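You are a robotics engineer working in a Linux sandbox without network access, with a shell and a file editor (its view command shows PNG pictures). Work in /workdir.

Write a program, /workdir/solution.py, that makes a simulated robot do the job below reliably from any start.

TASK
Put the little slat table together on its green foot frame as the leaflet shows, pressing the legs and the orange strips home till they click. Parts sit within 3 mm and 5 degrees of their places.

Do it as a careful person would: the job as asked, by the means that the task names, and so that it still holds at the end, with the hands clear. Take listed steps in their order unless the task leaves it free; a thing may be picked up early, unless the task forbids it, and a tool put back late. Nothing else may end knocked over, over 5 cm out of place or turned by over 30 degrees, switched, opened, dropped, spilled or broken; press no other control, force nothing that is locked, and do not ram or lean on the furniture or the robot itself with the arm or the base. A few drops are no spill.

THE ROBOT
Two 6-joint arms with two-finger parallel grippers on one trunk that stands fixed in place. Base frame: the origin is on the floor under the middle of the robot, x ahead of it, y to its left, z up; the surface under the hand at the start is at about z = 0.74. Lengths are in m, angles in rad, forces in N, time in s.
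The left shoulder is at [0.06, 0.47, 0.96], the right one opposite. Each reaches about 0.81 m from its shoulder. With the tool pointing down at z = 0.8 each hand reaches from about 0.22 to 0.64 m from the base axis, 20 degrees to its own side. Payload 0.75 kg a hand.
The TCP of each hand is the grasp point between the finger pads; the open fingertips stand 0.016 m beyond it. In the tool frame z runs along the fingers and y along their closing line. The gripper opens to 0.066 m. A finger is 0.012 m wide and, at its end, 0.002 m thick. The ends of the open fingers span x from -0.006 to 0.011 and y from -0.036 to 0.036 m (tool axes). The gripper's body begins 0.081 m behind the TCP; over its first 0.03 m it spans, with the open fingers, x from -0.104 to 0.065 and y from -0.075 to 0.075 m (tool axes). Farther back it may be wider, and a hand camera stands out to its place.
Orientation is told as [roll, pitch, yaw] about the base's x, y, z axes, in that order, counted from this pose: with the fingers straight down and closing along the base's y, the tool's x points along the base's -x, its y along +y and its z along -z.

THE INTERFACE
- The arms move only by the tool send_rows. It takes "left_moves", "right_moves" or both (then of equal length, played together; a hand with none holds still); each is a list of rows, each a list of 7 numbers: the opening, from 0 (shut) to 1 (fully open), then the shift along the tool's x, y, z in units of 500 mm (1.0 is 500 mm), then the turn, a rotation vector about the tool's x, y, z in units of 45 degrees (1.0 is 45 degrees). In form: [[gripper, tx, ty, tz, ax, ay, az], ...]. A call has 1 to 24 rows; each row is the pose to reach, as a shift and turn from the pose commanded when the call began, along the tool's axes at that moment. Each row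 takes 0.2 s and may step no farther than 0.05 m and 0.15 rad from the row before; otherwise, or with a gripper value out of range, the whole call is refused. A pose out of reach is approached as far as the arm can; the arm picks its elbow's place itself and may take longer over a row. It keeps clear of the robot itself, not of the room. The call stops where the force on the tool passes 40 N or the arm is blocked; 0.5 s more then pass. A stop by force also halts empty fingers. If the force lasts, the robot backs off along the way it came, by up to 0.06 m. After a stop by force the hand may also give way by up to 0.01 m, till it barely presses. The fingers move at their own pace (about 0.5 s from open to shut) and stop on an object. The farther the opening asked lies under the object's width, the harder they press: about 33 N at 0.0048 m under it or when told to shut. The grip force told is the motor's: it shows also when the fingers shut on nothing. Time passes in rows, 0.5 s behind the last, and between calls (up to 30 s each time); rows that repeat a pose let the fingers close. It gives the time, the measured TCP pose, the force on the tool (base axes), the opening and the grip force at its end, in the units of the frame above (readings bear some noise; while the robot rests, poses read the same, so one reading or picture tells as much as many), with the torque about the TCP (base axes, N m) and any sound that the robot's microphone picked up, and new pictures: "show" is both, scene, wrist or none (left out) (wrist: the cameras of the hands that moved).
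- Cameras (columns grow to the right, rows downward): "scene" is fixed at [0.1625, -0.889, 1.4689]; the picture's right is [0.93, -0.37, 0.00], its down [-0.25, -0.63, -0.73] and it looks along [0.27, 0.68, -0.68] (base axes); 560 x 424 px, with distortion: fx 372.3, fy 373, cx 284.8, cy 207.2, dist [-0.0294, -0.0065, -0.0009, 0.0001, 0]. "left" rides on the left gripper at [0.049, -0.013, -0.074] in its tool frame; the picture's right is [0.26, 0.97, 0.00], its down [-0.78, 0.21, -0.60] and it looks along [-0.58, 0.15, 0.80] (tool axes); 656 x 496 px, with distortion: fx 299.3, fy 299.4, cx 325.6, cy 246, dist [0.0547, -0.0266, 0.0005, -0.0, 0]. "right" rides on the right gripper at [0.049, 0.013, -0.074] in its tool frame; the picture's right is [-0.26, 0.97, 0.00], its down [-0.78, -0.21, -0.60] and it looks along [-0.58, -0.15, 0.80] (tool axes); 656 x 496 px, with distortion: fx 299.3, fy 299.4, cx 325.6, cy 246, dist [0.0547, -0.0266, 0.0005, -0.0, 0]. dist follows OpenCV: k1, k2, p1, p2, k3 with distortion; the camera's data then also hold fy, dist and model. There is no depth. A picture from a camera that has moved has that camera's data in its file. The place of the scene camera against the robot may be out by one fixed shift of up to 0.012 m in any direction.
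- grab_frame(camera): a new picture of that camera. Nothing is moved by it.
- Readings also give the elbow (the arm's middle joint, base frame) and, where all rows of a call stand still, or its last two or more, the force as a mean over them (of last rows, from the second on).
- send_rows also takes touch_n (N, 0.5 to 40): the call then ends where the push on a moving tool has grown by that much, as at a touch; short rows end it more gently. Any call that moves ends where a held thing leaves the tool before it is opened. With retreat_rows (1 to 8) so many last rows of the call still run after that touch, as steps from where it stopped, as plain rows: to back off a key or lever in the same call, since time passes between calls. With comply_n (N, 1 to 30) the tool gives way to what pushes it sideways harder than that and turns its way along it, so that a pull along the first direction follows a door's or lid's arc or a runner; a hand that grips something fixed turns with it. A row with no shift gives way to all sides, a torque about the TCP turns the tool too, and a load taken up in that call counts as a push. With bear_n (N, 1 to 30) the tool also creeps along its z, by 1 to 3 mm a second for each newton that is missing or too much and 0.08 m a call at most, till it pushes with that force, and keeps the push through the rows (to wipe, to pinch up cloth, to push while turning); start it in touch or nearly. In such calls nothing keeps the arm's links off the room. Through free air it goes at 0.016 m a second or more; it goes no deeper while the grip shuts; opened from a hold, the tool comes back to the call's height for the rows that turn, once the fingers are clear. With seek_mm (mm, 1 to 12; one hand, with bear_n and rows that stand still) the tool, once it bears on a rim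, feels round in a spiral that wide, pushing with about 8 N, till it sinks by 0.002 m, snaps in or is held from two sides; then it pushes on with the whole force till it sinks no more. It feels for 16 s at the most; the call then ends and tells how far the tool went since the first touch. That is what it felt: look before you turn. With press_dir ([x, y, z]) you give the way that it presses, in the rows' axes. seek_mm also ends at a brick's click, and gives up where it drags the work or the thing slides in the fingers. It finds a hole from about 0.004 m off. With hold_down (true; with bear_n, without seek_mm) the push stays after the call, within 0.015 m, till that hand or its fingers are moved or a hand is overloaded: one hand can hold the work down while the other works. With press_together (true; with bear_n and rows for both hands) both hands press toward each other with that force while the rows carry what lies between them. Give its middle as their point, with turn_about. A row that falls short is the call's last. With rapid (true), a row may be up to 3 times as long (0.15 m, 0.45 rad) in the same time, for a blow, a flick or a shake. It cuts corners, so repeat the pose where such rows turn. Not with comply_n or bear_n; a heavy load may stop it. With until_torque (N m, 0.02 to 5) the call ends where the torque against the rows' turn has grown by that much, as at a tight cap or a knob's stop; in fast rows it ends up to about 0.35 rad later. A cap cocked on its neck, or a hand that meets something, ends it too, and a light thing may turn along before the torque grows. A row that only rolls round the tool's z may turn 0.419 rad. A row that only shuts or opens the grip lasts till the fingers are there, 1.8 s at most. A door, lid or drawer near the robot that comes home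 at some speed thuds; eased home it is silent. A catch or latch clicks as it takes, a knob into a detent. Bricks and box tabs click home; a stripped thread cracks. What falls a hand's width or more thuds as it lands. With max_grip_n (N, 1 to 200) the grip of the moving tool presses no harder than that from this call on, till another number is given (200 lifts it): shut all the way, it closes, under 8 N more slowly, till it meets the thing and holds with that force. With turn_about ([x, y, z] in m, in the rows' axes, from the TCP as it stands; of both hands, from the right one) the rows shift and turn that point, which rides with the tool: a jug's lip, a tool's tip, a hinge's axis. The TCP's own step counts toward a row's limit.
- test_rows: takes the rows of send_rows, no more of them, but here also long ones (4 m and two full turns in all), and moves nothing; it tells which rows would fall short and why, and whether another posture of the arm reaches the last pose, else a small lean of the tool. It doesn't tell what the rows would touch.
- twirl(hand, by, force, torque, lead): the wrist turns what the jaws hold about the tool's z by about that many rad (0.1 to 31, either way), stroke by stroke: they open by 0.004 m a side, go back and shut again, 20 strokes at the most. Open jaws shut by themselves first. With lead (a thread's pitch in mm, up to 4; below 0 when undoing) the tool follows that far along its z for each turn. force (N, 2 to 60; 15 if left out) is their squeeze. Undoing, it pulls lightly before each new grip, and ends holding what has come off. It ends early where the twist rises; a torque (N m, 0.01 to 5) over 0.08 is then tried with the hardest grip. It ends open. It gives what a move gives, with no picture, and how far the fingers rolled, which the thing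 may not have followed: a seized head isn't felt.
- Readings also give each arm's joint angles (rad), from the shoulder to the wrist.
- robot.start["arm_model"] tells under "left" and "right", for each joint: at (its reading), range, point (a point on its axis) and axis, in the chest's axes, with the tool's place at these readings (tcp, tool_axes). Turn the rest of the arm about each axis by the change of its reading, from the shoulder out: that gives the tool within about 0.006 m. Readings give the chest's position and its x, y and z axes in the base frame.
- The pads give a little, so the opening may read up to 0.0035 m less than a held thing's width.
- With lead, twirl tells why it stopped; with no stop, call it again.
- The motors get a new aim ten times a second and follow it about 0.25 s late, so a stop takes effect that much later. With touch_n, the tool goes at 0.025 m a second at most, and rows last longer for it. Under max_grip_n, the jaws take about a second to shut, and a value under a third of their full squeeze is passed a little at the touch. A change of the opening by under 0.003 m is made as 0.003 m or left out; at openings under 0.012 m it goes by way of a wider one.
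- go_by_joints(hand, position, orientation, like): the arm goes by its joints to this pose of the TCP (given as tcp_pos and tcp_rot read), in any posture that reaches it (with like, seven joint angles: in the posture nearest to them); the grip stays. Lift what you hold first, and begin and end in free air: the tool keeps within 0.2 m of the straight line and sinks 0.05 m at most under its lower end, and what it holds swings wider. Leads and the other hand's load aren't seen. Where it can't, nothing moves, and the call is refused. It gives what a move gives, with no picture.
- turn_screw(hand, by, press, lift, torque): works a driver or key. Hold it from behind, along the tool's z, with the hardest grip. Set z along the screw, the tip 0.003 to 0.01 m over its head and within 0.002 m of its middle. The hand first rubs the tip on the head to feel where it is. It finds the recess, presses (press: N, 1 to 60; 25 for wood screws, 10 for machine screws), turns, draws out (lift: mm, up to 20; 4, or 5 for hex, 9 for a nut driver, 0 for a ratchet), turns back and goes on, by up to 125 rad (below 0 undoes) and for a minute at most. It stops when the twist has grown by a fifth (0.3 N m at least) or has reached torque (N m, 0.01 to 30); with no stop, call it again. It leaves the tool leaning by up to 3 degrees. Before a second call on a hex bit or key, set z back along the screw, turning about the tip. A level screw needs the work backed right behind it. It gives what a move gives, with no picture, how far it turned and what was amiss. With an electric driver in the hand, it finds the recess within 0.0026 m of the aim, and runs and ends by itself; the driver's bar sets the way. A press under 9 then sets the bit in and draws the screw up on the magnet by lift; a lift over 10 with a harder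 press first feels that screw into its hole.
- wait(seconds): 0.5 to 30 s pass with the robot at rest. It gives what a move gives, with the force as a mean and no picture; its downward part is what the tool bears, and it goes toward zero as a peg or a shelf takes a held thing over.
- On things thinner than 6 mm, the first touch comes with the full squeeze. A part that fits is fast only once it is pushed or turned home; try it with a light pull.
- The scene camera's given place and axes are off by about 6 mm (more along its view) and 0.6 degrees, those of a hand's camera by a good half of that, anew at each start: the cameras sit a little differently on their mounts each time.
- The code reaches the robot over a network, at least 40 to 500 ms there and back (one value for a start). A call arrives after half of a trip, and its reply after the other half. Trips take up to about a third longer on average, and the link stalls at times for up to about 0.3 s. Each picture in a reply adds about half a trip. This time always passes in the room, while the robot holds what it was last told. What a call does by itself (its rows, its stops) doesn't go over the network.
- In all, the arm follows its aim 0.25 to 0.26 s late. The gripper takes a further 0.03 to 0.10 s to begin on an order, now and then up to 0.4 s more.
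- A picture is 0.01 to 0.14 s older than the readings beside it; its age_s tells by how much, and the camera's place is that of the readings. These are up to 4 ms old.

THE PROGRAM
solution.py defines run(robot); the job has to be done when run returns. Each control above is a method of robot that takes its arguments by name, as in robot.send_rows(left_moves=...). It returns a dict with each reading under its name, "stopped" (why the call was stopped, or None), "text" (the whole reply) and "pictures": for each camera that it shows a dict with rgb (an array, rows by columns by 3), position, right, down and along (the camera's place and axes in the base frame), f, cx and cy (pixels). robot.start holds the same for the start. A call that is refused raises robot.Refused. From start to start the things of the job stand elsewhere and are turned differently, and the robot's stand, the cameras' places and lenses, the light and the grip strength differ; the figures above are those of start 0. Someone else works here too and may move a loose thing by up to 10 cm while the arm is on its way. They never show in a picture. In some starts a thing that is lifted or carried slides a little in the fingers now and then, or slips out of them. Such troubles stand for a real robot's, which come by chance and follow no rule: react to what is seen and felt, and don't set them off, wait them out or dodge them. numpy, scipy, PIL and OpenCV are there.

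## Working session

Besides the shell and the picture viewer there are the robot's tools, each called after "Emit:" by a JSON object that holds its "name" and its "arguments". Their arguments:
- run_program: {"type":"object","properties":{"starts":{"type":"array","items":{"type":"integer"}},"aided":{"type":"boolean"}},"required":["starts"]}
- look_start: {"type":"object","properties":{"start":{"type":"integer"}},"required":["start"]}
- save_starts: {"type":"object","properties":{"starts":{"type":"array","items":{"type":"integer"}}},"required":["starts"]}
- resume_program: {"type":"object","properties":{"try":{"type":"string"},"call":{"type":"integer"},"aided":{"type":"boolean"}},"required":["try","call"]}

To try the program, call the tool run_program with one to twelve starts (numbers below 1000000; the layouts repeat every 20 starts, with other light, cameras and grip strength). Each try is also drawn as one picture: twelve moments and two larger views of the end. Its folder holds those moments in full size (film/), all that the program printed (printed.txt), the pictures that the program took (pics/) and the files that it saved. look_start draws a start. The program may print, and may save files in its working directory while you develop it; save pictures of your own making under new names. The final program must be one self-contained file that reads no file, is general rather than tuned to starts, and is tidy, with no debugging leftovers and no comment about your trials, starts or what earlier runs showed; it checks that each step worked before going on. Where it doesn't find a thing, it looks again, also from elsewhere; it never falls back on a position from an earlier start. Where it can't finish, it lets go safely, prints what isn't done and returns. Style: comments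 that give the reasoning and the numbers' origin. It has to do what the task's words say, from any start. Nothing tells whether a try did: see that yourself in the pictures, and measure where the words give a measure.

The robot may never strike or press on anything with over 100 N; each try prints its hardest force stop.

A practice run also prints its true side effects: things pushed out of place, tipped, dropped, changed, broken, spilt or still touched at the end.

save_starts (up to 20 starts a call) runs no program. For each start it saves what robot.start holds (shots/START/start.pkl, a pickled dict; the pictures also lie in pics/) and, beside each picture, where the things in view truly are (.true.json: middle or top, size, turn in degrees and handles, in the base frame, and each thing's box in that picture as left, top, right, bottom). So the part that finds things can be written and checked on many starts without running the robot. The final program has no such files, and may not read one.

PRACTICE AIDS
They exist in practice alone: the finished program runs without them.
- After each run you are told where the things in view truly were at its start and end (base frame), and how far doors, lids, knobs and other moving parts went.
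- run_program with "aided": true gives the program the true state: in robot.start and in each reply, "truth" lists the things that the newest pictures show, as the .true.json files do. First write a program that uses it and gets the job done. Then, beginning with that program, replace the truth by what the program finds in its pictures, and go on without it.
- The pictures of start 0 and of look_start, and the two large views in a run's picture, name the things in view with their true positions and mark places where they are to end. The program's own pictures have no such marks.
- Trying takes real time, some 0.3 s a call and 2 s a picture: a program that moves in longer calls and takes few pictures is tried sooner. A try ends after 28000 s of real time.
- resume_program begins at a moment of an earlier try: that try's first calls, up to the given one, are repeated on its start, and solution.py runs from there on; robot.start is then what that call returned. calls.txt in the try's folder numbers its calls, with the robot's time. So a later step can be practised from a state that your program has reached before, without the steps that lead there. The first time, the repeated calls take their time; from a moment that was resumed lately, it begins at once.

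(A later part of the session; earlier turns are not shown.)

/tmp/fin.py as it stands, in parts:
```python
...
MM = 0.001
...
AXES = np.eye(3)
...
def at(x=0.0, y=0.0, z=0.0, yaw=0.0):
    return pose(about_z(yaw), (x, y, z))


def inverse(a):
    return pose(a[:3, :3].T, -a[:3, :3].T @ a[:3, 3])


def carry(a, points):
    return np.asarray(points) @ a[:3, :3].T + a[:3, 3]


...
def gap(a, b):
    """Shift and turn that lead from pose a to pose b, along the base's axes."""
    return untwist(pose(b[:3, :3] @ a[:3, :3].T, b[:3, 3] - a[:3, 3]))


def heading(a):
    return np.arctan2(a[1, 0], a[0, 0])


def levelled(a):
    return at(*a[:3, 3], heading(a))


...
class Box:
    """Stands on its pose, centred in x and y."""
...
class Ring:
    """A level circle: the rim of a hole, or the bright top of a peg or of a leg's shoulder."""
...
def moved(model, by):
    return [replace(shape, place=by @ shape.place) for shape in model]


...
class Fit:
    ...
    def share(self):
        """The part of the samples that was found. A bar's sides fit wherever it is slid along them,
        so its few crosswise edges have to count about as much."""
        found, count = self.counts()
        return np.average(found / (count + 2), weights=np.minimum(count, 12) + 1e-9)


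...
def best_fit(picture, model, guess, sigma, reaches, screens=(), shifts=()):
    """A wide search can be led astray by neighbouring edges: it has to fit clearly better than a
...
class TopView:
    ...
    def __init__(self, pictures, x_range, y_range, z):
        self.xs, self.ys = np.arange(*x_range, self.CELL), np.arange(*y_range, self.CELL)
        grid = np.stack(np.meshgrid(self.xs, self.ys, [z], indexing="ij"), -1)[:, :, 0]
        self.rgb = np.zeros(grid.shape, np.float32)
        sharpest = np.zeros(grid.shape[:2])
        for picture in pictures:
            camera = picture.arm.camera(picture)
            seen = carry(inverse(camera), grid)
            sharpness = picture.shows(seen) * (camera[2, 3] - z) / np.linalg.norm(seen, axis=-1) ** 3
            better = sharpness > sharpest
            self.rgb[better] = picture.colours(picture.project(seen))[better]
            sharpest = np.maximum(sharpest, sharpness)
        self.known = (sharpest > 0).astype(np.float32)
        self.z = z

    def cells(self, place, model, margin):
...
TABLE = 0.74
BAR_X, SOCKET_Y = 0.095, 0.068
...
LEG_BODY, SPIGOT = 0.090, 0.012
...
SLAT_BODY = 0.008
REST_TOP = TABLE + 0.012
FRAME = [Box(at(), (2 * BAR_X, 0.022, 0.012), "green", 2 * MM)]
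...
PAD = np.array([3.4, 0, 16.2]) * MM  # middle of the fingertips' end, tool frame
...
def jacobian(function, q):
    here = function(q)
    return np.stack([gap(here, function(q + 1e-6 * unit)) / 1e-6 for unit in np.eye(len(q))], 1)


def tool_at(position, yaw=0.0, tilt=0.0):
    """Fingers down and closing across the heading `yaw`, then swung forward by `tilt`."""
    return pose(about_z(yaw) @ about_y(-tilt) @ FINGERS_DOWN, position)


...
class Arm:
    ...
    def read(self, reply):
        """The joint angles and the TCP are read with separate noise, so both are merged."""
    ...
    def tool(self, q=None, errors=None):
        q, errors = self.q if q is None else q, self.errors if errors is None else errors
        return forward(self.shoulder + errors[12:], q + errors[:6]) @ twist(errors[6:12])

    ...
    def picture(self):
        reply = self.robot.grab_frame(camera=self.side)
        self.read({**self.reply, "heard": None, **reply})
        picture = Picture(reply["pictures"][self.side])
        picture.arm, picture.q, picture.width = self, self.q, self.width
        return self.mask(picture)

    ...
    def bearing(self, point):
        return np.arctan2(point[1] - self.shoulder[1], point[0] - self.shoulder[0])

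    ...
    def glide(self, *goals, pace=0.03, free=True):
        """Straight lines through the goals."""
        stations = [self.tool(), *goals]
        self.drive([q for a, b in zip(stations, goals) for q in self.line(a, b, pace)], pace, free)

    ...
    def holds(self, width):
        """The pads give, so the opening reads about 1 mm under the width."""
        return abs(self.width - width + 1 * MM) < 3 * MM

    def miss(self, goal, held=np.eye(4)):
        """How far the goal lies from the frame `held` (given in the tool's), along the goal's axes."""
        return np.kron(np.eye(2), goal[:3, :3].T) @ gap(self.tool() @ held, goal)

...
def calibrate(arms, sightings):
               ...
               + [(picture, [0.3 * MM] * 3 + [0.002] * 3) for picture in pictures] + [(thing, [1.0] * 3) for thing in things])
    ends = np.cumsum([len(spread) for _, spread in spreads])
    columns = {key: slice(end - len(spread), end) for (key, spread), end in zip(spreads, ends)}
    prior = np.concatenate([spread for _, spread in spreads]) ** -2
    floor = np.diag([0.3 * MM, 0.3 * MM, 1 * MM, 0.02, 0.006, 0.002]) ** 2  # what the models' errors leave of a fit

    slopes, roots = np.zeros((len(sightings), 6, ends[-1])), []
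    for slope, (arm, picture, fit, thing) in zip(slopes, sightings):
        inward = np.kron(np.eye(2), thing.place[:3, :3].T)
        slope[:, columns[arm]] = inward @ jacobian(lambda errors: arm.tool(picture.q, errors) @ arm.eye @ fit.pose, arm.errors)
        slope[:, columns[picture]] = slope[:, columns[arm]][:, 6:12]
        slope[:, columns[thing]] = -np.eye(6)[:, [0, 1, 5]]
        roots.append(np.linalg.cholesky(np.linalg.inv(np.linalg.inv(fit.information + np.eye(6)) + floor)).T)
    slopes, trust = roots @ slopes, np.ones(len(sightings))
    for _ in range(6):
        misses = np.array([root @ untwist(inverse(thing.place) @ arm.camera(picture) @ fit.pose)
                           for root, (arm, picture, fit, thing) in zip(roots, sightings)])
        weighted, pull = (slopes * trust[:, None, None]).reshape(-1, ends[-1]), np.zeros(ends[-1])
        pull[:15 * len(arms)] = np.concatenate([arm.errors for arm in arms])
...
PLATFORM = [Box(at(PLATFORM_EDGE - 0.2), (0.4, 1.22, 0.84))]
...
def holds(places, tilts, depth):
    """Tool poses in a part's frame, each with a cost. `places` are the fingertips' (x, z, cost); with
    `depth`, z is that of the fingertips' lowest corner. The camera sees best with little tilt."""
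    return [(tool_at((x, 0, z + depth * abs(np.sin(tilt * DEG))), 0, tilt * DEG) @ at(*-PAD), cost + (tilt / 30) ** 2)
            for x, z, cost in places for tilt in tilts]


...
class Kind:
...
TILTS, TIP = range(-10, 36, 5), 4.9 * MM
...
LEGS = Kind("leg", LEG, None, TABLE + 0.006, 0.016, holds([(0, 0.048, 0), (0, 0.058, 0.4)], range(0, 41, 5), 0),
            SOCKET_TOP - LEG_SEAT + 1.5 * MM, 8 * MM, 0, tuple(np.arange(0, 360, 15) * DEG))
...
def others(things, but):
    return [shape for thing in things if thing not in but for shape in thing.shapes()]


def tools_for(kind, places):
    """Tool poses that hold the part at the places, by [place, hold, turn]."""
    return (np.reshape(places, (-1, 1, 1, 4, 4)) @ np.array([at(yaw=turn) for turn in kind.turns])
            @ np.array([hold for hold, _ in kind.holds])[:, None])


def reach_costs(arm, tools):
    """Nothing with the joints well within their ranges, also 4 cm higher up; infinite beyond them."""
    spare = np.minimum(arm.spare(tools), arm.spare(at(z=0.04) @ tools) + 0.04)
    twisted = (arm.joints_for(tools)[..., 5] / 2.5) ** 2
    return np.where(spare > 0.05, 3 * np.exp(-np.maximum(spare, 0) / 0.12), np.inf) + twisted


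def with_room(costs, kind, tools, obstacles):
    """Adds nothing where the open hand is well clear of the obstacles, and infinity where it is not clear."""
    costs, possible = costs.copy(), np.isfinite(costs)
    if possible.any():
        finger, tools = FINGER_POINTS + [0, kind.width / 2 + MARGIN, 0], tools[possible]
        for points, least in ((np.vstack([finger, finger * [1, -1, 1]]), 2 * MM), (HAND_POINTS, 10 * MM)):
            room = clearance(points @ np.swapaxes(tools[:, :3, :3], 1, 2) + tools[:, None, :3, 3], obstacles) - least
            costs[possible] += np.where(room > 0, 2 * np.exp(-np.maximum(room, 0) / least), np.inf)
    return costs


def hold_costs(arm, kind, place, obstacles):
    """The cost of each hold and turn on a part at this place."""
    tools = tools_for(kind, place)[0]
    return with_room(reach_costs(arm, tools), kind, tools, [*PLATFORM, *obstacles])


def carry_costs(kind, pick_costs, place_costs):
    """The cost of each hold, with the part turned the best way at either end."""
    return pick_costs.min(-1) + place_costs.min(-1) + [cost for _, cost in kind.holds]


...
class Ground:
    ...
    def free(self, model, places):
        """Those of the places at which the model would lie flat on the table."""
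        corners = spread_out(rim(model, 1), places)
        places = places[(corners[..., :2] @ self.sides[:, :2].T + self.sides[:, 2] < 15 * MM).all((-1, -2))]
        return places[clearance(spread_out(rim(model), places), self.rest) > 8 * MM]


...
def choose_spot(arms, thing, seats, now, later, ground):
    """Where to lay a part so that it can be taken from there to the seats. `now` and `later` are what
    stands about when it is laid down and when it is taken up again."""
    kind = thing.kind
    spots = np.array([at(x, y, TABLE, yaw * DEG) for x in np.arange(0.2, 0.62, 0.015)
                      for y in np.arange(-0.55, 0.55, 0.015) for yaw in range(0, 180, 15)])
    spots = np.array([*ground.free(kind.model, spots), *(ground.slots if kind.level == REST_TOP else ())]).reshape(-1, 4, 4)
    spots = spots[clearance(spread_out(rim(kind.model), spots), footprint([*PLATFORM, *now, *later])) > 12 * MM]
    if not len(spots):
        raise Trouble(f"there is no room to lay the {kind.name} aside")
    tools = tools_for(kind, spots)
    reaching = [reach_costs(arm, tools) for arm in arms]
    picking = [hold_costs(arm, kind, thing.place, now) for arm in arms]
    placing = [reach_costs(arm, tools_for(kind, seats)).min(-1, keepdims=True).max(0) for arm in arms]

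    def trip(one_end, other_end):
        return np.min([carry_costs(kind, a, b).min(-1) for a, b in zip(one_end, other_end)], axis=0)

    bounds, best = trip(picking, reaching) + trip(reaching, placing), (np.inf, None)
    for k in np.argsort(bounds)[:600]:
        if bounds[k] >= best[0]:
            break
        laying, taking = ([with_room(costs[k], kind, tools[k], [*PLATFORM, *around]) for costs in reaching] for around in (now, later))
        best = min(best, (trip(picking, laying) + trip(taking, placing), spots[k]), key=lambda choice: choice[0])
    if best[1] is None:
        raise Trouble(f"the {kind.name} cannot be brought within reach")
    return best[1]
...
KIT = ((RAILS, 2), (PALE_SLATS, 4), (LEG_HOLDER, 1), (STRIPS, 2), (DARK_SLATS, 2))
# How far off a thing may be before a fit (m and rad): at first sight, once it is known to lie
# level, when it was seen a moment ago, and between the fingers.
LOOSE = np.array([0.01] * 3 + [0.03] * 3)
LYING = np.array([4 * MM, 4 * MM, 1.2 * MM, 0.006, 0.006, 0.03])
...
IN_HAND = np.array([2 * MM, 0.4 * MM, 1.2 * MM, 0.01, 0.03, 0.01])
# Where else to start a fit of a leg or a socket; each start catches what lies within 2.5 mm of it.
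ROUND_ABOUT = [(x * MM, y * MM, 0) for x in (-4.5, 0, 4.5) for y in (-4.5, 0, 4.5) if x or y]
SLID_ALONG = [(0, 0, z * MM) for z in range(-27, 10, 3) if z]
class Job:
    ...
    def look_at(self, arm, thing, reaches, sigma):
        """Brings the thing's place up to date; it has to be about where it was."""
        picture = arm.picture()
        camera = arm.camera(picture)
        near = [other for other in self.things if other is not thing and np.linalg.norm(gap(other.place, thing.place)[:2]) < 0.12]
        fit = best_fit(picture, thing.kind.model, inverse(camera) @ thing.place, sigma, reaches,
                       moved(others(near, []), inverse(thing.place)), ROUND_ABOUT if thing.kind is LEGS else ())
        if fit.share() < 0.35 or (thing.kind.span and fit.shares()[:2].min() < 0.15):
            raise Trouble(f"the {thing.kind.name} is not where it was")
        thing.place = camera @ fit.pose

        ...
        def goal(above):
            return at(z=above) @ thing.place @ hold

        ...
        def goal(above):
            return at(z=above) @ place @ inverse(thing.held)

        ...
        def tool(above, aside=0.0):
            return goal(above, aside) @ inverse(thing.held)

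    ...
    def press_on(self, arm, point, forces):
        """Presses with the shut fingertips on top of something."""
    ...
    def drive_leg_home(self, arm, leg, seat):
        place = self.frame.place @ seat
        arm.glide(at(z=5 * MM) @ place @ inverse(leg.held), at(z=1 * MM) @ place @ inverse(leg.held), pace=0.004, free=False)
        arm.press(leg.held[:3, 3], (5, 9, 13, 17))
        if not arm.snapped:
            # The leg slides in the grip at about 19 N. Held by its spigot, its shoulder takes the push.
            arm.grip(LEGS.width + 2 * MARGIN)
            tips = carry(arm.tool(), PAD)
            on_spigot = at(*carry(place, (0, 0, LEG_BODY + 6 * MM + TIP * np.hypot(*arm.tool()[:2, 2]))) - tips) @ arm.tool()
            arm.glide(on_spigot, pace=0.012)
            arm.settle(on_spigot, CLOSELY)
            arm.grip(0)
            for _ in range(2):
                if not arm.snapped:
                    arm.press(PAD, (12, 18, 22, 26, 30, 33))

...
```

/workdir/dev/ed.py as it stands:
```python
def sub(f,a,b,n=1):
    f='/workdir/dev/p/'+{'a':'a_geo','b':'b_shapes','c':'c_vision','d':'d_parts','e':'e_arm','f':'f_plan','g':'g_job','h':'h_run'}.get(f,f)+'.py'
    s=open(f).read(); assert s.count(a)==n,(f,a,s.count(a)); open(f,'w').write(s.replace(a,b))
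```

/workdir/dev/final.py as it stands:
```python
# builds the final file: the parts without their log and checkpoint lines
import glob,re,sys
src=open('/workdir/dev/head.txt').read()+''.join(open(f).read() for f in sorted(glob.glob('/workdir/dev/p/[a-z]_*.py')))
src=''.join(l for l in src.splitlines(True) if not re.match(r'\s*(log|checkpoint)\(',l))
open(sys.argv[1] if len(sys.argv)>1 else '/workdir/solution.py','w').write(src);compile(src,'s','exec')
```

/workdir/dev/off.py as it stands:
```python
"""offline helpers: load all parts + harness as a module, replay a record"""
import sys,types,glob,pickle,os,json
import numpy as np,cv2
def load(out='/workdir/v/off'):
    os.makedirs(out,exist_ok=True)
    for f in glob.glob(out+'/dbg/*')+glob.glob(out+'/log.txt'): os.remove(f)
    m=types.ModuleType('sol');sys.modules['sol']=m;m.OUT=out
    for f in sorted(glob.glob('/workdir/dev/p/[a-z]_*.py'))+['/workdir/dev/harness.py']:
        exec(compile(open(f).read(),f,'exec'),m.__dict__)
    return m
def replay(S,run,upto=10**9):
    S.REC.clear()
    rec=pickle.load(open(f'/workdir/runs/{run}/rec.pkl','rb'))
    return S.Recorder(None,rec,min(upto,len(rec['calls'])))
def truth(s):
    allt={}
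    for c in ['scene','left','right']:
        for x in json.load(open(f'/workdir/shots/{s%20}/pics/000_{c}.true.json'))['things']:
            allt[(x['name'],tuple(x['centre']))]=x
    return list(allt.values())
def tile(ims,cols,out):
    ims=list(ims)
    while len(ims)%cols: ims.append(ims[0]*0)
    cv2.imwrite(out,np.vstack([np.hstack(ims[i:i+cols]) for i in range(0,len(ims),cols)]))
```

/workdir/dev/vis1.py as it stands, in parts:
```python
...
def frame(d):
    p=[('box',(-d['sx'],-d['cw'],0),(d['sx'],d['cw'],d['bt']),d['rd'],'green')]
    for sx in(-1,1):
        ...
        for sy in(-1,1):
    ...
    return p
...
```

```bash
cd /workdir/dev; printf '\n\n' >> p/f_plan.py; python final.py /tmp/fin.py; awk 'length>120 {print NR": "$0}' /tmp/fin.py; python - <<'E'
import ast,collections
src=open('/tmp/fin.py').read();T=ast.parse(src)
loads=collections.Counter(n.id for n in ast.walk(T) if isinstance(n,ast.Name) and isinstance(n.ctx,ast.Load))
attrs=collections.Counter(n.attr for n in ast.walk(T) if isinstance(n,ast.Attribute) and isinstance(n.ctx,ast.Load))
for n in T.body:
    names=[]
    if isinstance(n,(ast.FunctionDef,ast.ClassDef)): names=[n.name]
    elif isinstance(n,ast.Assign): names=[x.id for t in n.targets for x in ast.walk(t) if isinstance(x,ast.Name)]
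    elif isinstance(n,(ast.Import,ast.ImportFrom)): names=[a.asname or a.name for a in n.names]
    for k in names:
        if not loads[k]: print('unused global',k)
for f in ast.walk(T):
    if isinstance(f,ast.FunctionDef):
        L={n.id for n in ast.walk(f) if isinstance(n,ast.Name) and isinstance(n.ctx,ast.Load)}
        for n in ast.walk(f):
            if isinstance(n,ast.Name) and isinstance(n.ctx,ast.Store) and n.id not in L and n.id!='_': print('unused local',f.name,n.id)
        for a in f.args.args:
            if a.arg not in L and a.arg!='self': print('unused arg',f.name,a.arg)
        if not loads[f.name] and not attrs[f.name]: print('unused fn',f.name)
for n in ast.walk(T):
    if isinstance(n,ast.Attribute) and isinstance(n.ctx,ast.Store) and not attrs[n.attr]: print('unused attr',n.attr)
E
```

```text
295:         self.rgb = rgb * 150 / np.median(grey / level * np.percentile(level, 60), axis=0).astype(np.float32) if len(grey) else rgb
350:         offsets = span[7:-7] + 0.5 * np.clip(0.5 * (before - after) / np.minimum(before - 2 * here + after, -1e-6), -0.5, 0.5)
500:     return [Box(at(z=-2 - box.place[2, 3]) @ levelled(box.place), (*box.size[:2], 4.0)) for box in model if isinstance(box, Box)]
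537:     return [Box(at(), (0.240, 0.030, SLAT_BODY), cue)] + [Ring(at(x, 0, SLAT_BODY), 0.0038, "hole") for x in (-BAR_X, BAR_X)]
828:         slopes = np.kron(np.eye(2), goal[:3, :3].T) @ jacobian(lambda q: self.tool(q) @ held, self.q) / tolerance[:, None]
860:     spreads = ([(arm, [0.015] * 3 + [0.04] * 3 + [1.5 * MM] * 3 + [0.004] * 3 + [8 * MM, 3 * MM, 2 * MM]) for arm in arms]
861:                + [(picture, [0.3 * MM] * 3 + [0.002] * 3) for picture in pictures] + [(thing, [1.0] * 3) for thing in things])
870:         slope[:, columns[arm]] = inward @ jacobian(lambda errors: arm.tool(picture.q, errors) @ arm.eye @ fit.pose, arm.errors)
880:         step = -np.linalg.solve(weighted.T @ slopes.reshape(-1, ends[-1]) + np.diag(prior), weighted.T @ misses.ravel() + prior * pull)
944: FOOT = Kind("foot frame", FRAME, green, TABLE, 0.022, holds([(0, 2.5 * MM, 0), (-0.02, 2.5 * MM, 0.7), (-0.04, 2.5 * MM, 2)], TILTS, TIP))
1058:         placing = np.max([reach_costs(arm, tools_for(direct, sites @ seat)).min(-1, keepdims=True) for seat in seats], axis=0)
1060:         loads += [(thing, direct, hold_costs(arm, direct, thing.place, others(around, [thing])), placing) for thing in things if thing.kind is kind]
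1061:     from_holder = np.max([reach_costs(right, tools_for(LEGS, thing.place)[0]).min(-1, keepdims=True) for thing in things if thing.kind is LEGS], axis=0)
1082:             total += min(carry_costs(FOOT, hold_costs(arm, FOOT, frame.place, around), hold_costs(arm, FOOT, sites[k], around)).min()
1096:     spots = np.array([*ground.free(kind.model, spots), *(ground.slots if kind.level == REST_TOP else ())]).reshape(-1, 4, 4)
1112:         laying, taking = ([with_room(costs[k], kind, tools[k], [*PLATFORM, *around]) for costs in reaching] for around in (now, later))
1189:         return [(picture.arm, picture, fit, thing)] if min(fit.found.mean(), fit.share()) > 0.45 and fit.found.sum() > 40 else []
1297:         near = [other for other in self.things if other is not thing and np.linalg.norm(gap(other.place, thing.place)[:2]) < 0.12]
1430:         fit = best_fit(picture, moved(kind.model, inverse(pivot)), inverse(arm.eye) @ thing.held @ pivot, IN_HAND, reaches,
1487:         tools = np.array([tool_at(point + TIP * np.sin(tilt) * AXES[2], arm.bearing(point), tilt) @ at(*-PAD) for tilt in tilts])
1501:         arm.glide(at(z=5 * MM) @ place @ inverse(leg.held), at(z=1 * MM) @ place @ inverse(leg.held), pace=0.004, free=False)
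1507:             on_spigot = at(*carry(place, (0, 0, LEG_BODY + 6 * MM + TIP * np.hypot(*arm.tool()[:2, 2]))) - tips) @ arm.tool()
1521:         fit = best_fit(picture, kind.model, inverse(camera) @ place, [2 * MM, 2 * MM, 4 * MM, 0.03, 0.04, 0.02], (3, 8, 24),
1548:         self.press_on(arm, max(carry(thing.place, [(x, 0, height) for x in (-0.034, 0.034)]), key=lambda point: point[2]), (3, 6))
unused global run
unused fn run
unused fn __init__
unused fn __init__
unused fn __init__
unused fn __init__
unused fn __init__
unused attr z
```

```bash
cd /workdir/dev; rm -rf p_old3; cp -r p p_old3; python - <<'E'
from ed import sub
sub('c','''        self.rgb = rgb * 150 / np.median(grey / level * np.percentile(level, 60), axis=0).astype(np.float32) if len(grey) else rgb
''','''        table = np.median(grey / level * np.percentile(level, 60), axis=0) if len(grey) else 150
        self.rgb = rgb * 150 / np.float32(table)
''')
sub('c','''        offsets = span[7:-7] + 0.5 * np.clip(0.5 * (before - after) / np.minimum(before - 2 * here + after, -1e-6), -0.5, 0.5)
''','''        vertex = 0.5 * (before - after) / np.minimum(before - 2 * here + after, -1e-6)
        offsets = span[7:-7] + 0.5 * np.clip(vertex, -0.5, 0.5)
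''')
sub('c','''    return [Box(at(z=-2 - box.place[2, 3]) @ levelled(box.place), (*box.size[:2], 4.0)) for box in model if isinstance(box, Box)]
''','''    return [Box(at(z=-2 - box.place[2, 3]) @ levelled(box.place), (*box.size[:2], 4.0))
            for box in model if isinstance(box, Box)]
''')
sub('c','''        self.z = z
''','')
sub('d','''    return [Box(at(), (0.240, 0.030, SLAT_BODY), cue)] + [Ring(at(x, 0, SLAT_BODY), 0.0038, "hole") for x in (-BAR_X, BAR_X)]
''','''    holes = [Ring(at(x, 0, SLAT_BODY), 0.0038, "hole") for x in (-BAR_X, BAR_X)]
    return [Box(at(), (0.240, 0.030, SLAT_BODY), cue), *holes]
''')
sub('a','''def heading(a):''','''def along_axes(a):
    """The matrix that turns a shift and turn from the base's axes into those of pose a."""
    return np.kron(np.eye(2), a[:3, :3].T)


def heading(a):''')
sub('e','''        return np.kron(np.eye(2), goal[:3, :3].T) @ gap(self.tool() @ held, goal)''','''        return along_axes(goal) @ gap(self.tool() @ held, goal)''')
sub('e','''np.kron(np.eye(2), goal[:3, :3].T) @ jacobian(''','''along_axes(goal) @ jacobian(''')
sub('e','''    spreads = ([(arm, [0.015] * 3 + [0.04] * 3 + [1.5 * MM] * 3 + [0.004] * 3 + [8 * MM, 3 * MM, 2 * MM]) for arm in arms]
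               + [(picture, [0.3 * MM] * 3 + [0.002] * 3) for picture in pictures] + [(thing, [1.0] * 3) for thing in things])
''','''    of_arm = [0.015] * 3 + [0.04] * 3 + [1.5 * MM] * 3 + [0.004] * 3 + [8 * MM, 3 * MM, 2 * MM]
    spreads = [(arm, of_arm) for arm in arms]
    spreads += [(picture, [0.3 * MM] * 3 + [0.002] * 3) for picture in pictures]
    spreads += [(thing, [1.0] * 3) for thing in things]
''')
sub('e','''        inward = np.kron(np.eye(2), thing.place[:3, :3].T)
        slope[:, columns[arm]] = inward @ jacobian(lambda errors: arm.tool(picture.q, errors) @ arm.eye @ fit.pose, arm.errors)
''','''        by_errors = jacobian(lambda errors: arm.tool(picture.q, errors) @ arm.eye @ fit.pose, arm.errors)
        slope[:, columns[arm]] = along_axes(thing.place) @ by_errors
''')
sub('e','''        step = -np.linalg.solve(weighted.T @ slopes.reshape(-1, ends[-1]) + np.diag(prior), weighted.T @ misses.ravel() + prior * pull)
''','''        step = -np.linalg.solve(weighted.T @ slopes.reshape(-1, ends[-1]) + np.diag(prior),
                                weighted.T @ misses.ravel() + prior * pull)
''')
sub('f','''FOOT = Kind("foot frame", FRAME, green, TABLE, 0.022, holds([(0, 2.5 * MM, 0), (-0.02, 2.5 * MM, 0.7), (-0.04, 2.5 * MM, 2)], TILTS, TIP))
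''','''FOOT_HOLDS = holds([(0, 2.5 * MM, 0), (-0.02, 2.5 * MM, 0.7), (-0.04, 2.5 * MM, 2)], TILTS, TIP)
FOOT = Kind("foot frame", FRAME, green, TABLE, 0.022, FOOT_HOLDS)
''')
sub('f','''        placing = np.max([reach_costs(arm, tools_for(direct, sites @ seat)).min(-1, keepdims=True) for seat in seats], axis=0)
        around = [thing for thing in things if thing.kind is not LEGS]
        loads += [(thing, direct, hold_costs(arm, direct, thing.place, others(around, [thing])), placing) for thing in things if thing.kind is kind]
    from_holder = np.max([reach_costs(right, tools_for(LEGS, thing.place)[0]).min(-1, keepdims=True) for thing in things if thing.kind is LEGS], axis=0)
''','''        placing = np.max([any_turn(reach_costs(arm, tools_for(direct, sites @ seat))) for seat in seats], axis=0)
        around = [thing for thing in things if thing.kind is not LEGS]
        loads += [(thing, direct, hold_costs(arm, direct, thing.place, others(around, [thing])), placing)
                  for thing in things if thing.kind is kind]
    legs = [thing.place for thing in things if thing.kind is LEGS]
    from_holder = any_turn(reach_costs(right, tools_for(LEGS, legs))).max(0)
''')
sub('f','''def with_room(''','''def any_turn(costs):
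    return costs.min(-1, keepdims=True)


def with_room(''')
sub('f','''reach_costs(arm, tools_for(kind, seats)).min(-1, keepdims=True).max(0)''','''any_turn(reach_costs(arm, tools_for(kind, seats))).max(0)''')
sub('f','''            total += min(carry_costs(FOOT, hold_costs(arm, FOOT, frame.place, around), hold_costs(arm, FOOT, sites[k], around)).min()
                         for arm in arms)
''','''            ends = [[hold_costs(arm, FOOT, place, around) for place in (frame.place, sites[k])] for arm in arms]
            total += min(carry_costs(FOOT, *costs).min() for costs in ends)
''')
sub('f','''    spots = np.array([*ground.free(kind.model, spots), *(ground.slots if kind.level == REST_TOP else ())]).reshape(-1, 4, 4)
''','''    spots = ground.free(kind.model, spots)
    if kind.level == REST_TOP:
        spots = np.concatenate([spots, ground.slots])
''')
sub('f','''        laying, taking = ([with_room(costs[k], kind, tools[k], [*PLATFORM, *around]) for costs in reaching] for around in (now, later))
''','''        laying = [with_room(costs[k], kind, tools[k], [*PLATFORM, *now]) for costs in reaching]
        taking = [with_room(costs[k], kind, tools[k], [*PLATFORM, *later]) for costs in reaching]
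''')
sub('g','''        return [(picture.arm, picture, fit, thing)] if min(fit.found.mean(), fit.share()) > 0.45 and fit.found.sum() > 40 else []
''','''        clear = min(fit.found.mean(), fit.share()) > 0.45 and fit.found.sum() > 40
        return [(picture.arm, picture, fit, thing)] if clear else []
''')
sub('g','''        near = [other for other in self.things if other is not thing and np.linalg.norm(gap(other.place, thing.place)[:2]) < 0.12]
''','''        near = [other for other in self.things if np.linalg.norm(gap(other.place, thing.place)[:2]) < 0.12]
''')
sub('g','''moved(others(near, []), inverse(thing.place))''','''moved(others(near, [thing]), inverse(thing.place))''')
sub('g','''        fit = best_fit(picture, moved(kind.model, inverse(pivot)), inverse(arm.eye) @ thing.held @ pivot, IN_HAND, reaches,
                       shifts=SLID_ALONG if kind is LEGS else ())
''','''        fit = best_fit(picture, moved(kind.model, inverse(pivot)), inverse(arm.eye) @ thing.held @ pivot,
                       IN_HAND, reaches, shifts=SLID_ALONG if kind is LEGS else ())
''')
sub('g','''        tools = np.array([tool_at(point + TIP * np.sin(tilt) * AXES[2], arm.bearing(point), tilt) @ at(*-PAD) for tilt in tilts])
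''','''        tools = np.array([tool_at(point + TIP * np.sin(tilt) * AXES[2], arm.bearing(point), tilt) @ at(*-PAD)
                          for tilt in tilts])
''')
sub('g','''        arm.glide(at(z=5 * MM) @ place @ inverse(leg.held), at(z=1 * MM) @ place @ inverse(leg.held), pace=0.004, free=False)
''','''        home = place @ inverse(leg.held)
        arm.glide(at(z=5 * MM) @ home, at(z=1 * MM) @ home, pace=0.004, free=False)
''')
sub('g','''            tips = carry(arm.tool(), PAD)
            on_spigot = at(*carry(place, (0, 0, LEG_BODY + 6 * MM + TIP * np.hypot(*arm.tool()[:2, 2]))) - tips) @ arm.tool()
''','''            height = LEG_BODY + 6 * MM + TIP * np.hypot(*arm.tool()[:2, 2])
            on_spigot = at(*carry(place, (0, 0, height)) - carry(arm.tool(), PAD)) @ arm.tool()
''')
sub('g','''        fit = best_fit(picture, kind.model, inverse(camera) @ place, [2 * MM, 2 * MM, 4 * MM, 0.03, 0.04, 0.02], (3, 8, 24),
''','''        fit = best_fit(picture, kind.model, inverse(camera) @ place, LET_GO, (3, 8, 24),
''')
sub('g','''# How far off a thing may be before a fit (m and rad): at first sight, once it is known to lie
# level, when it was seen a moment ago, and between the fingers.
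''','''# How far off a thing may be before a fit (m and rad): at first sight, once it is known to lie
# level, when it was seen a moment ago, between the fingers, and when it has been let go on its seat.
''')
sub('g','''# Where else to start''','''LET_GO = np.array([2 * MM, 2 * MM, 4 * MM, 0.03, 0.04, 0.02])
# Where else to start''')
sub('g','''        self.press_on(arm, max(carry(thing.place, [(x, 0, height) for x in (-0.034, 0.034)]), key=lambda point: point[2]), (3, 6))
''','''        points = carry(thing.place, [(x, 0, height) for x in (-0.034, 0.034)])
        self.press_on(arm, points[points[:, 2].argmax()], (3, 6))
''')
E
python final.py /tmp/fin.py; awk 'length>120 {print NR": "$0}' /tmp/fin.py; cat plan.sh; sed -n 1,40p t_plan.py
```

```text
cd /workdir; rm -f /tmp/pl*.png; (OMP_NUM_THREADS=1 timeout 500 python dev/t_plan.py 0 > /tmp/o0 2>&1 &  OMP_NUM_THREADS=1 timeout 500 python dev/t_plan.py 1 > /tmp/o1 2>&1; wait); if grep -q Traceback /tmp/o0; then tail -5 /tmp/o0; else cat /tmp/o0 /tmp/o1 | sort -n; fi
python -c "
import sys;sys.path.insert(0,'dev');from off import *
tile([cv2.resize(cv2.imread(f),None,fx=.6,fy=.6,interpolation=cv2.INTER_AREA) for f in sorted(glob.glob('/tmp/pl*.png'))],4,'v/t.png')"
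import sys,time;sys.path.insert(0,'/workdir/dev')
from ev import *
S=load('/workdir/v/off'+sys.argv[1]);r=replay(S,'011_start100');DEG=S.DEG;at=S.at
K={'pegged rail':S.RAILS,'keeper strip':S.STRIPS,'pale slat':S.PALE_SLATS,'dark slat':S.DARK_SLATS,'table leg':S.LEGS,'leg holder':S.LEG_HOLDER}
S.log=lambda *a,**k:None
for s in range(int(sys.argv[1]),20,2):
    job=S.Job(r)
    tp=true_places(S,s);job.things=things=[S.Thing(K[n],p) for n in K for p in tp[n]];job.frame=frame=S.Thing(S.FOOT,tp['foot frame'][0]);t=time.time();job.ground=S.Ground([frame,*things])
    msg=[];costs=[]
    def shift(thing,choose):
        p=choose();w=job.choose_hold([thing],p);msg.append(f'{thing.kind.name}->{p[:2,3]*1000} {w and w[0].side[0]}');thing.place=p
    job.shift=shift
    def mount(kind,seat):
        S.log=lambda *a,**k:costs.append(f'{a[2]}{a[3][0] if len(a)>3 else ""}') if a[0]=='HOLD' else None
        w=job.choose_hold(job.of_kind(kind),frame.place@seat,kind is not S.LEGS)
        if w is None: msg.append('NO HOLD '+kind.name);job.things.remove(job.of_kind(kind)[0])
        else: job.things.remove(w[1]);job.at_work=[w[0]]
        job.built.append((kind,seat));S.log=lambda *a,**k:None
    job.mount=mount;S.checkpoint=lambda j:None
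    try: job.make_room();job.build()
    except S.Trouble as e: msg.append(str(e))
    print(s,round(S.heading(frame.place)/DEG),msg,' '.join(costs),'%.0fs'%(time.time()-t),flush=True)
```

```bash
cd /workdir/dev; cat ev.py | head -40; time bash plan.sh 2>&1 | cut -c1-220
```

```text
import sys;sys.path.insert(0,'/workdir/dev')
from off import *
NAME={'rail':'pegged rail','strip':'keeper strip','holder':'leg holder','frame':'foot frame','leg':'table leg'}
def true_places(S,s):
    T=truth(s);out={}
    for x in T:
        yaw=x['yaw']+(90 if x['name'] in('pegged rail','keeper strip') else 0)
        out.setdefault(x['name'],[]).append(S.at(x['centre'][0],x['centre'][1],x['centre'][2]-x['size'][2]/2,yaw*S.DEG))
    L=out['table leg'];c=np.mean([p[:3,3] for p in L],0);out['leg holder']=[S.at(c[0],c[1],0.74,S.heading(L[0]))]
    return out
def err(S,tp,name,place):
    c=tp[NAME.get(name,name)];t=min(c,key=lambda p:np.linalg.norm(p[:2,3]-place[:2,3]))
    return (place[:2,3]-t[:2,3])*1000,((S.heading(place)-S.heading(t))/S.DEG+90)%180-90,t
    w=job.choose_hold(job.of_kind(kind),frame.place@seat,kind is not S.LEGS)
  File "/workdir/dev/p/g_job.py", line 270, in choose_hold
    log("HOLD", things[0].kind.name, round(best[0], 1), *((best[1][0].side, untwist(best[1][2] @ inverse(pose(FINGERS_DOWN)))[[0, 4]] * 1000) if best[1] else ()))
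                ~~~~~~^^^
IndexError: list index out of range
Traceback (most recent call last):
  File "<string>", line 3, in <module>
    tile([cv2.resize(cv2.imread(f),None,fx=.6,fy=.6,interpolation=cv2.INTER_AREA) for f in sorted(glob.glob('/tmp/pl*.png'))],4,'v/t.png')
    ~~~~^^^^^^^^^^^^^^^^^^^^^^^^^^^^^^^^^^^^^^^^^^^^^^^^^^^^^^^^^^^^^^^^^^^^^^^^^^^^^^^^^^^^^^^^^^^^^^^^^^^^^^^^^^^^^^^^^^^^^^^^^^^^^^^^^^
  File "/workdir/dev/off.py", line 24, in tile
    cv2.imwrite(out,np.vstack([np.hstack(ims[i:i+cols]) for i in range(0,len(ims),cols)]))
                    ~~~~~~~~~^^^^^^^^^^^^^^^^^^^^^^^^^^^^^^^^^^^^^^^^^^^^^^^^^^^^^^^^^^^^
ValueError: need at least one array to concatenate
real	1m51.713s
user	3m32.229s
sys	0m1.108s
```

```bash
cat /tmp/o0 /tmp/o1 | cut -c1-200
```

```text
0 130 ['strip->[410.0 -385.0] r', 'foot frame->[380.0 -74.0] r'] 0.6r 0.3r 0.3r 0.4r 0.2r 1.2r 1.2l 0.5l 0.4l 0.4l 0.3l 1.9l 0.7r 1.1r 16s
2 130 ['foot frame->[440.0 -2.0] l'] 2.6r 1.7r 0.4r 0.3r 1.4r 0.5r 1.0l 0.6l 0.5l 0.6l 0.4l 1.2l 2.2r 0.7r 11s
4 120 ['foot frame->[488.0 -86.0] r'] 1.7r 1.0r 0.5r 0.4r 0.2r 3.2r 2.2l 1.8l 1.6l 1.5l 2.6l 3.9l 0.9r 0.7r 6s
6 110 ['foot frame->[344.0 -74.0] r'] 0.7r 0.1r 0.3r 0.1r 1.6r 1.6r 1.1l 0.5l 0.4l 0.4l 0.3l 1.6l 0.8r 0.4r 9s
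8 160 ['foot frame->[368.0 22.0] r'] 2.0r 1.2r 0.3r 0.2r 0.6r 0.7r 1.2l 0.6l 0.4l 0.4l 0.3l 1.2l 1.1r 0.3r 18s
10 140 ['foot frame->[452.0 22.0] l'] 3.2r 3.0r 0.5r 0.4r 0.6r 1.2r 0.9l 1.0l 0.2l 0.2l 0.1l 2.8l 1.2r 1.3r 7s
12 150 ['foot frame->[416.0 10.0] l'] 2.3r 1.7r 0.3r 0.2r 0.5r 0.4r 1.3l 0.3l 0.4l 0.5l 0.3l 0.6l 1.1r 0.5r 10s
14 170 ['strip->[380.0 -175.0] r', 'foot frame->[332.0 46.0] l'] 2.3r 1.3r 0.3r 0.3r 0.4r 1.4r 1.0l 0.5l 0.4l 0.5l 0.3l 0.4l 0.9r 0.5r 17s
16 110 ['rail->[440.0 -385.0] r', 'foot frame->[332.0 -62.0] r'] 0.6r 0.3r 0.3r 0.6r 0.3r 0.5r 1.2l 0.7l 0.4l 0.5l 0.4l 2.0l 0.9r 3.1r 9s
Traceback (most recent call last):
  File "/workdir/dev/t_plan.py", line 20, in <module>
    try: job.make_room();job.build()
                         ~~~~~~~~~^^
  File "/workdir/dev/p/g_job.py", line 493, in build
    self.mount(kind, seat)
    ~~~~~~~~~~^^^^^^^^^^^^
  File "/workdir/dev/t_plan.py", line 15, in mount
    w=job.choose_hold(job.of_kind(kind),frame.place@seat,kind is not S.LEGS)
  File "/workdir/dev/p/g_job.py", line 270, in choose_hold
    log("HOLD", things[0].kind.name, round(best[0], 1), *((best[1][0].side, untwist(best[1][2] @ inverse(pose(FINGERS_DOWN)))[[0, 4]] * 1000) if best[1] else ()))
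                ~~~~~~^^^
IndexError: list index out of range
1 150 ['rail->[410.0 -265.0] r', 'foot frame->[392.0 22.0] l'] 2.0r 1.6r 0.7r 1.4r 0.4r 0.3r 1.1l 0.4l 0.3l 0.3l 0.4l 0.2l 1.1r 0.9r 11s
3 150 ['foot frame->[368.0 -2.0] l'] 1.3r 1.1r 0.2r 0.3r 0.5r 1.9r 1.2l 0.4l 0.3l 0.4l 0.3l 0.6l 1.4r 1.2r 10s
5 150 ['foot frame->[344.0 -2.0] r'] 1.0r 1.0r 0.2r 0.2r 0.7r 2.5r 1.1l 0.7l 0.3l 0.4l 0.2l 1.3l 0.8r 1.2r 11s
7 120 ['strip->[515.0 -550.0] r', 'foot frame->[380.0 -98.0] r'] 0.6r 0.3r 0.2r 0.1r 0.5r 1.4r 1.3l 1.0l 0.8l 0.6l 0.8l 1.5l 0.7r 0.9r 14s
9 160 ['foot frame->[344.0 22.0] l'] 1.6r 1.2r 0.2r 0.2r 1.2r 1.3r 1.7l 1.0l 0.9l 0.8l 1.0l 2.9l 1.0r 1.1r 9s
11 150 ['strip->[470.0 -220.0] r', 'foot frame->[476.0 -2.0] l'] 3.8r 2.2r 0.7r 0.9r 0.9r 0.5r 1.3l 0.3l 0.5l 0.4l 0.2l 0.5l 1.2r 0.4r 7s
13 110 ['foot frame->[332.0 -50.0] r'] 0.8r 0.4r 0.2r 0.1r 1.2r 1.1r 1.2l 0.7l 0.6l 0.4l 0.8l 1.4l 2.1r 1.8r 11s
15 130 ['foot frame->[428.0 -2.0] l'] 2.5r 1.6r 0.4r 0.1r 0.8r 1.5r 1.2l 0.8l 0.6l 0.5l 1.0l 2.7l 2.0r 1.4r 8s
17 140 ['foot frame->[392.0 -38.0] r'] 1.0r 0.8r 0.2r 0.2r 1.0r 1.2r 1.3l 0.4l 0.5l 0.5l 0.3l 1.0l 0.8r 1.4r 12s
19 160 ['foot frame->[344.0 58.0] l'] 2.5r 1.8r 0.3r 0.3r 0.9r 2.1r 1.2l 0.9l 0.8l 0.7l 0.9l 1.3l 1.7r 0.7r 10s
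```

```bash
cd /workdir; python dev/final.py; grep -n -i -E "log\(|checkpoint|traceback|truth|open\(" solution.py; wc solution.py
```

```text
265:    return np.log(c.mean(-1) + 10)
273:    return ramp((c[..., 1] - c[..., 2]) / (c[..., 1] + 8) + 0.25 * np.log((c[..., 0] + 1) / 150), 0.18, 0.27)
282:    "orange": lambda c: ramp(saturation(c), 0.15, 0.45) * ramp(redness(c), 0.05, 0.28) + 1.5 * np.log(c[..., 0] + 10),
 1633 10642 82428 solution.py
```

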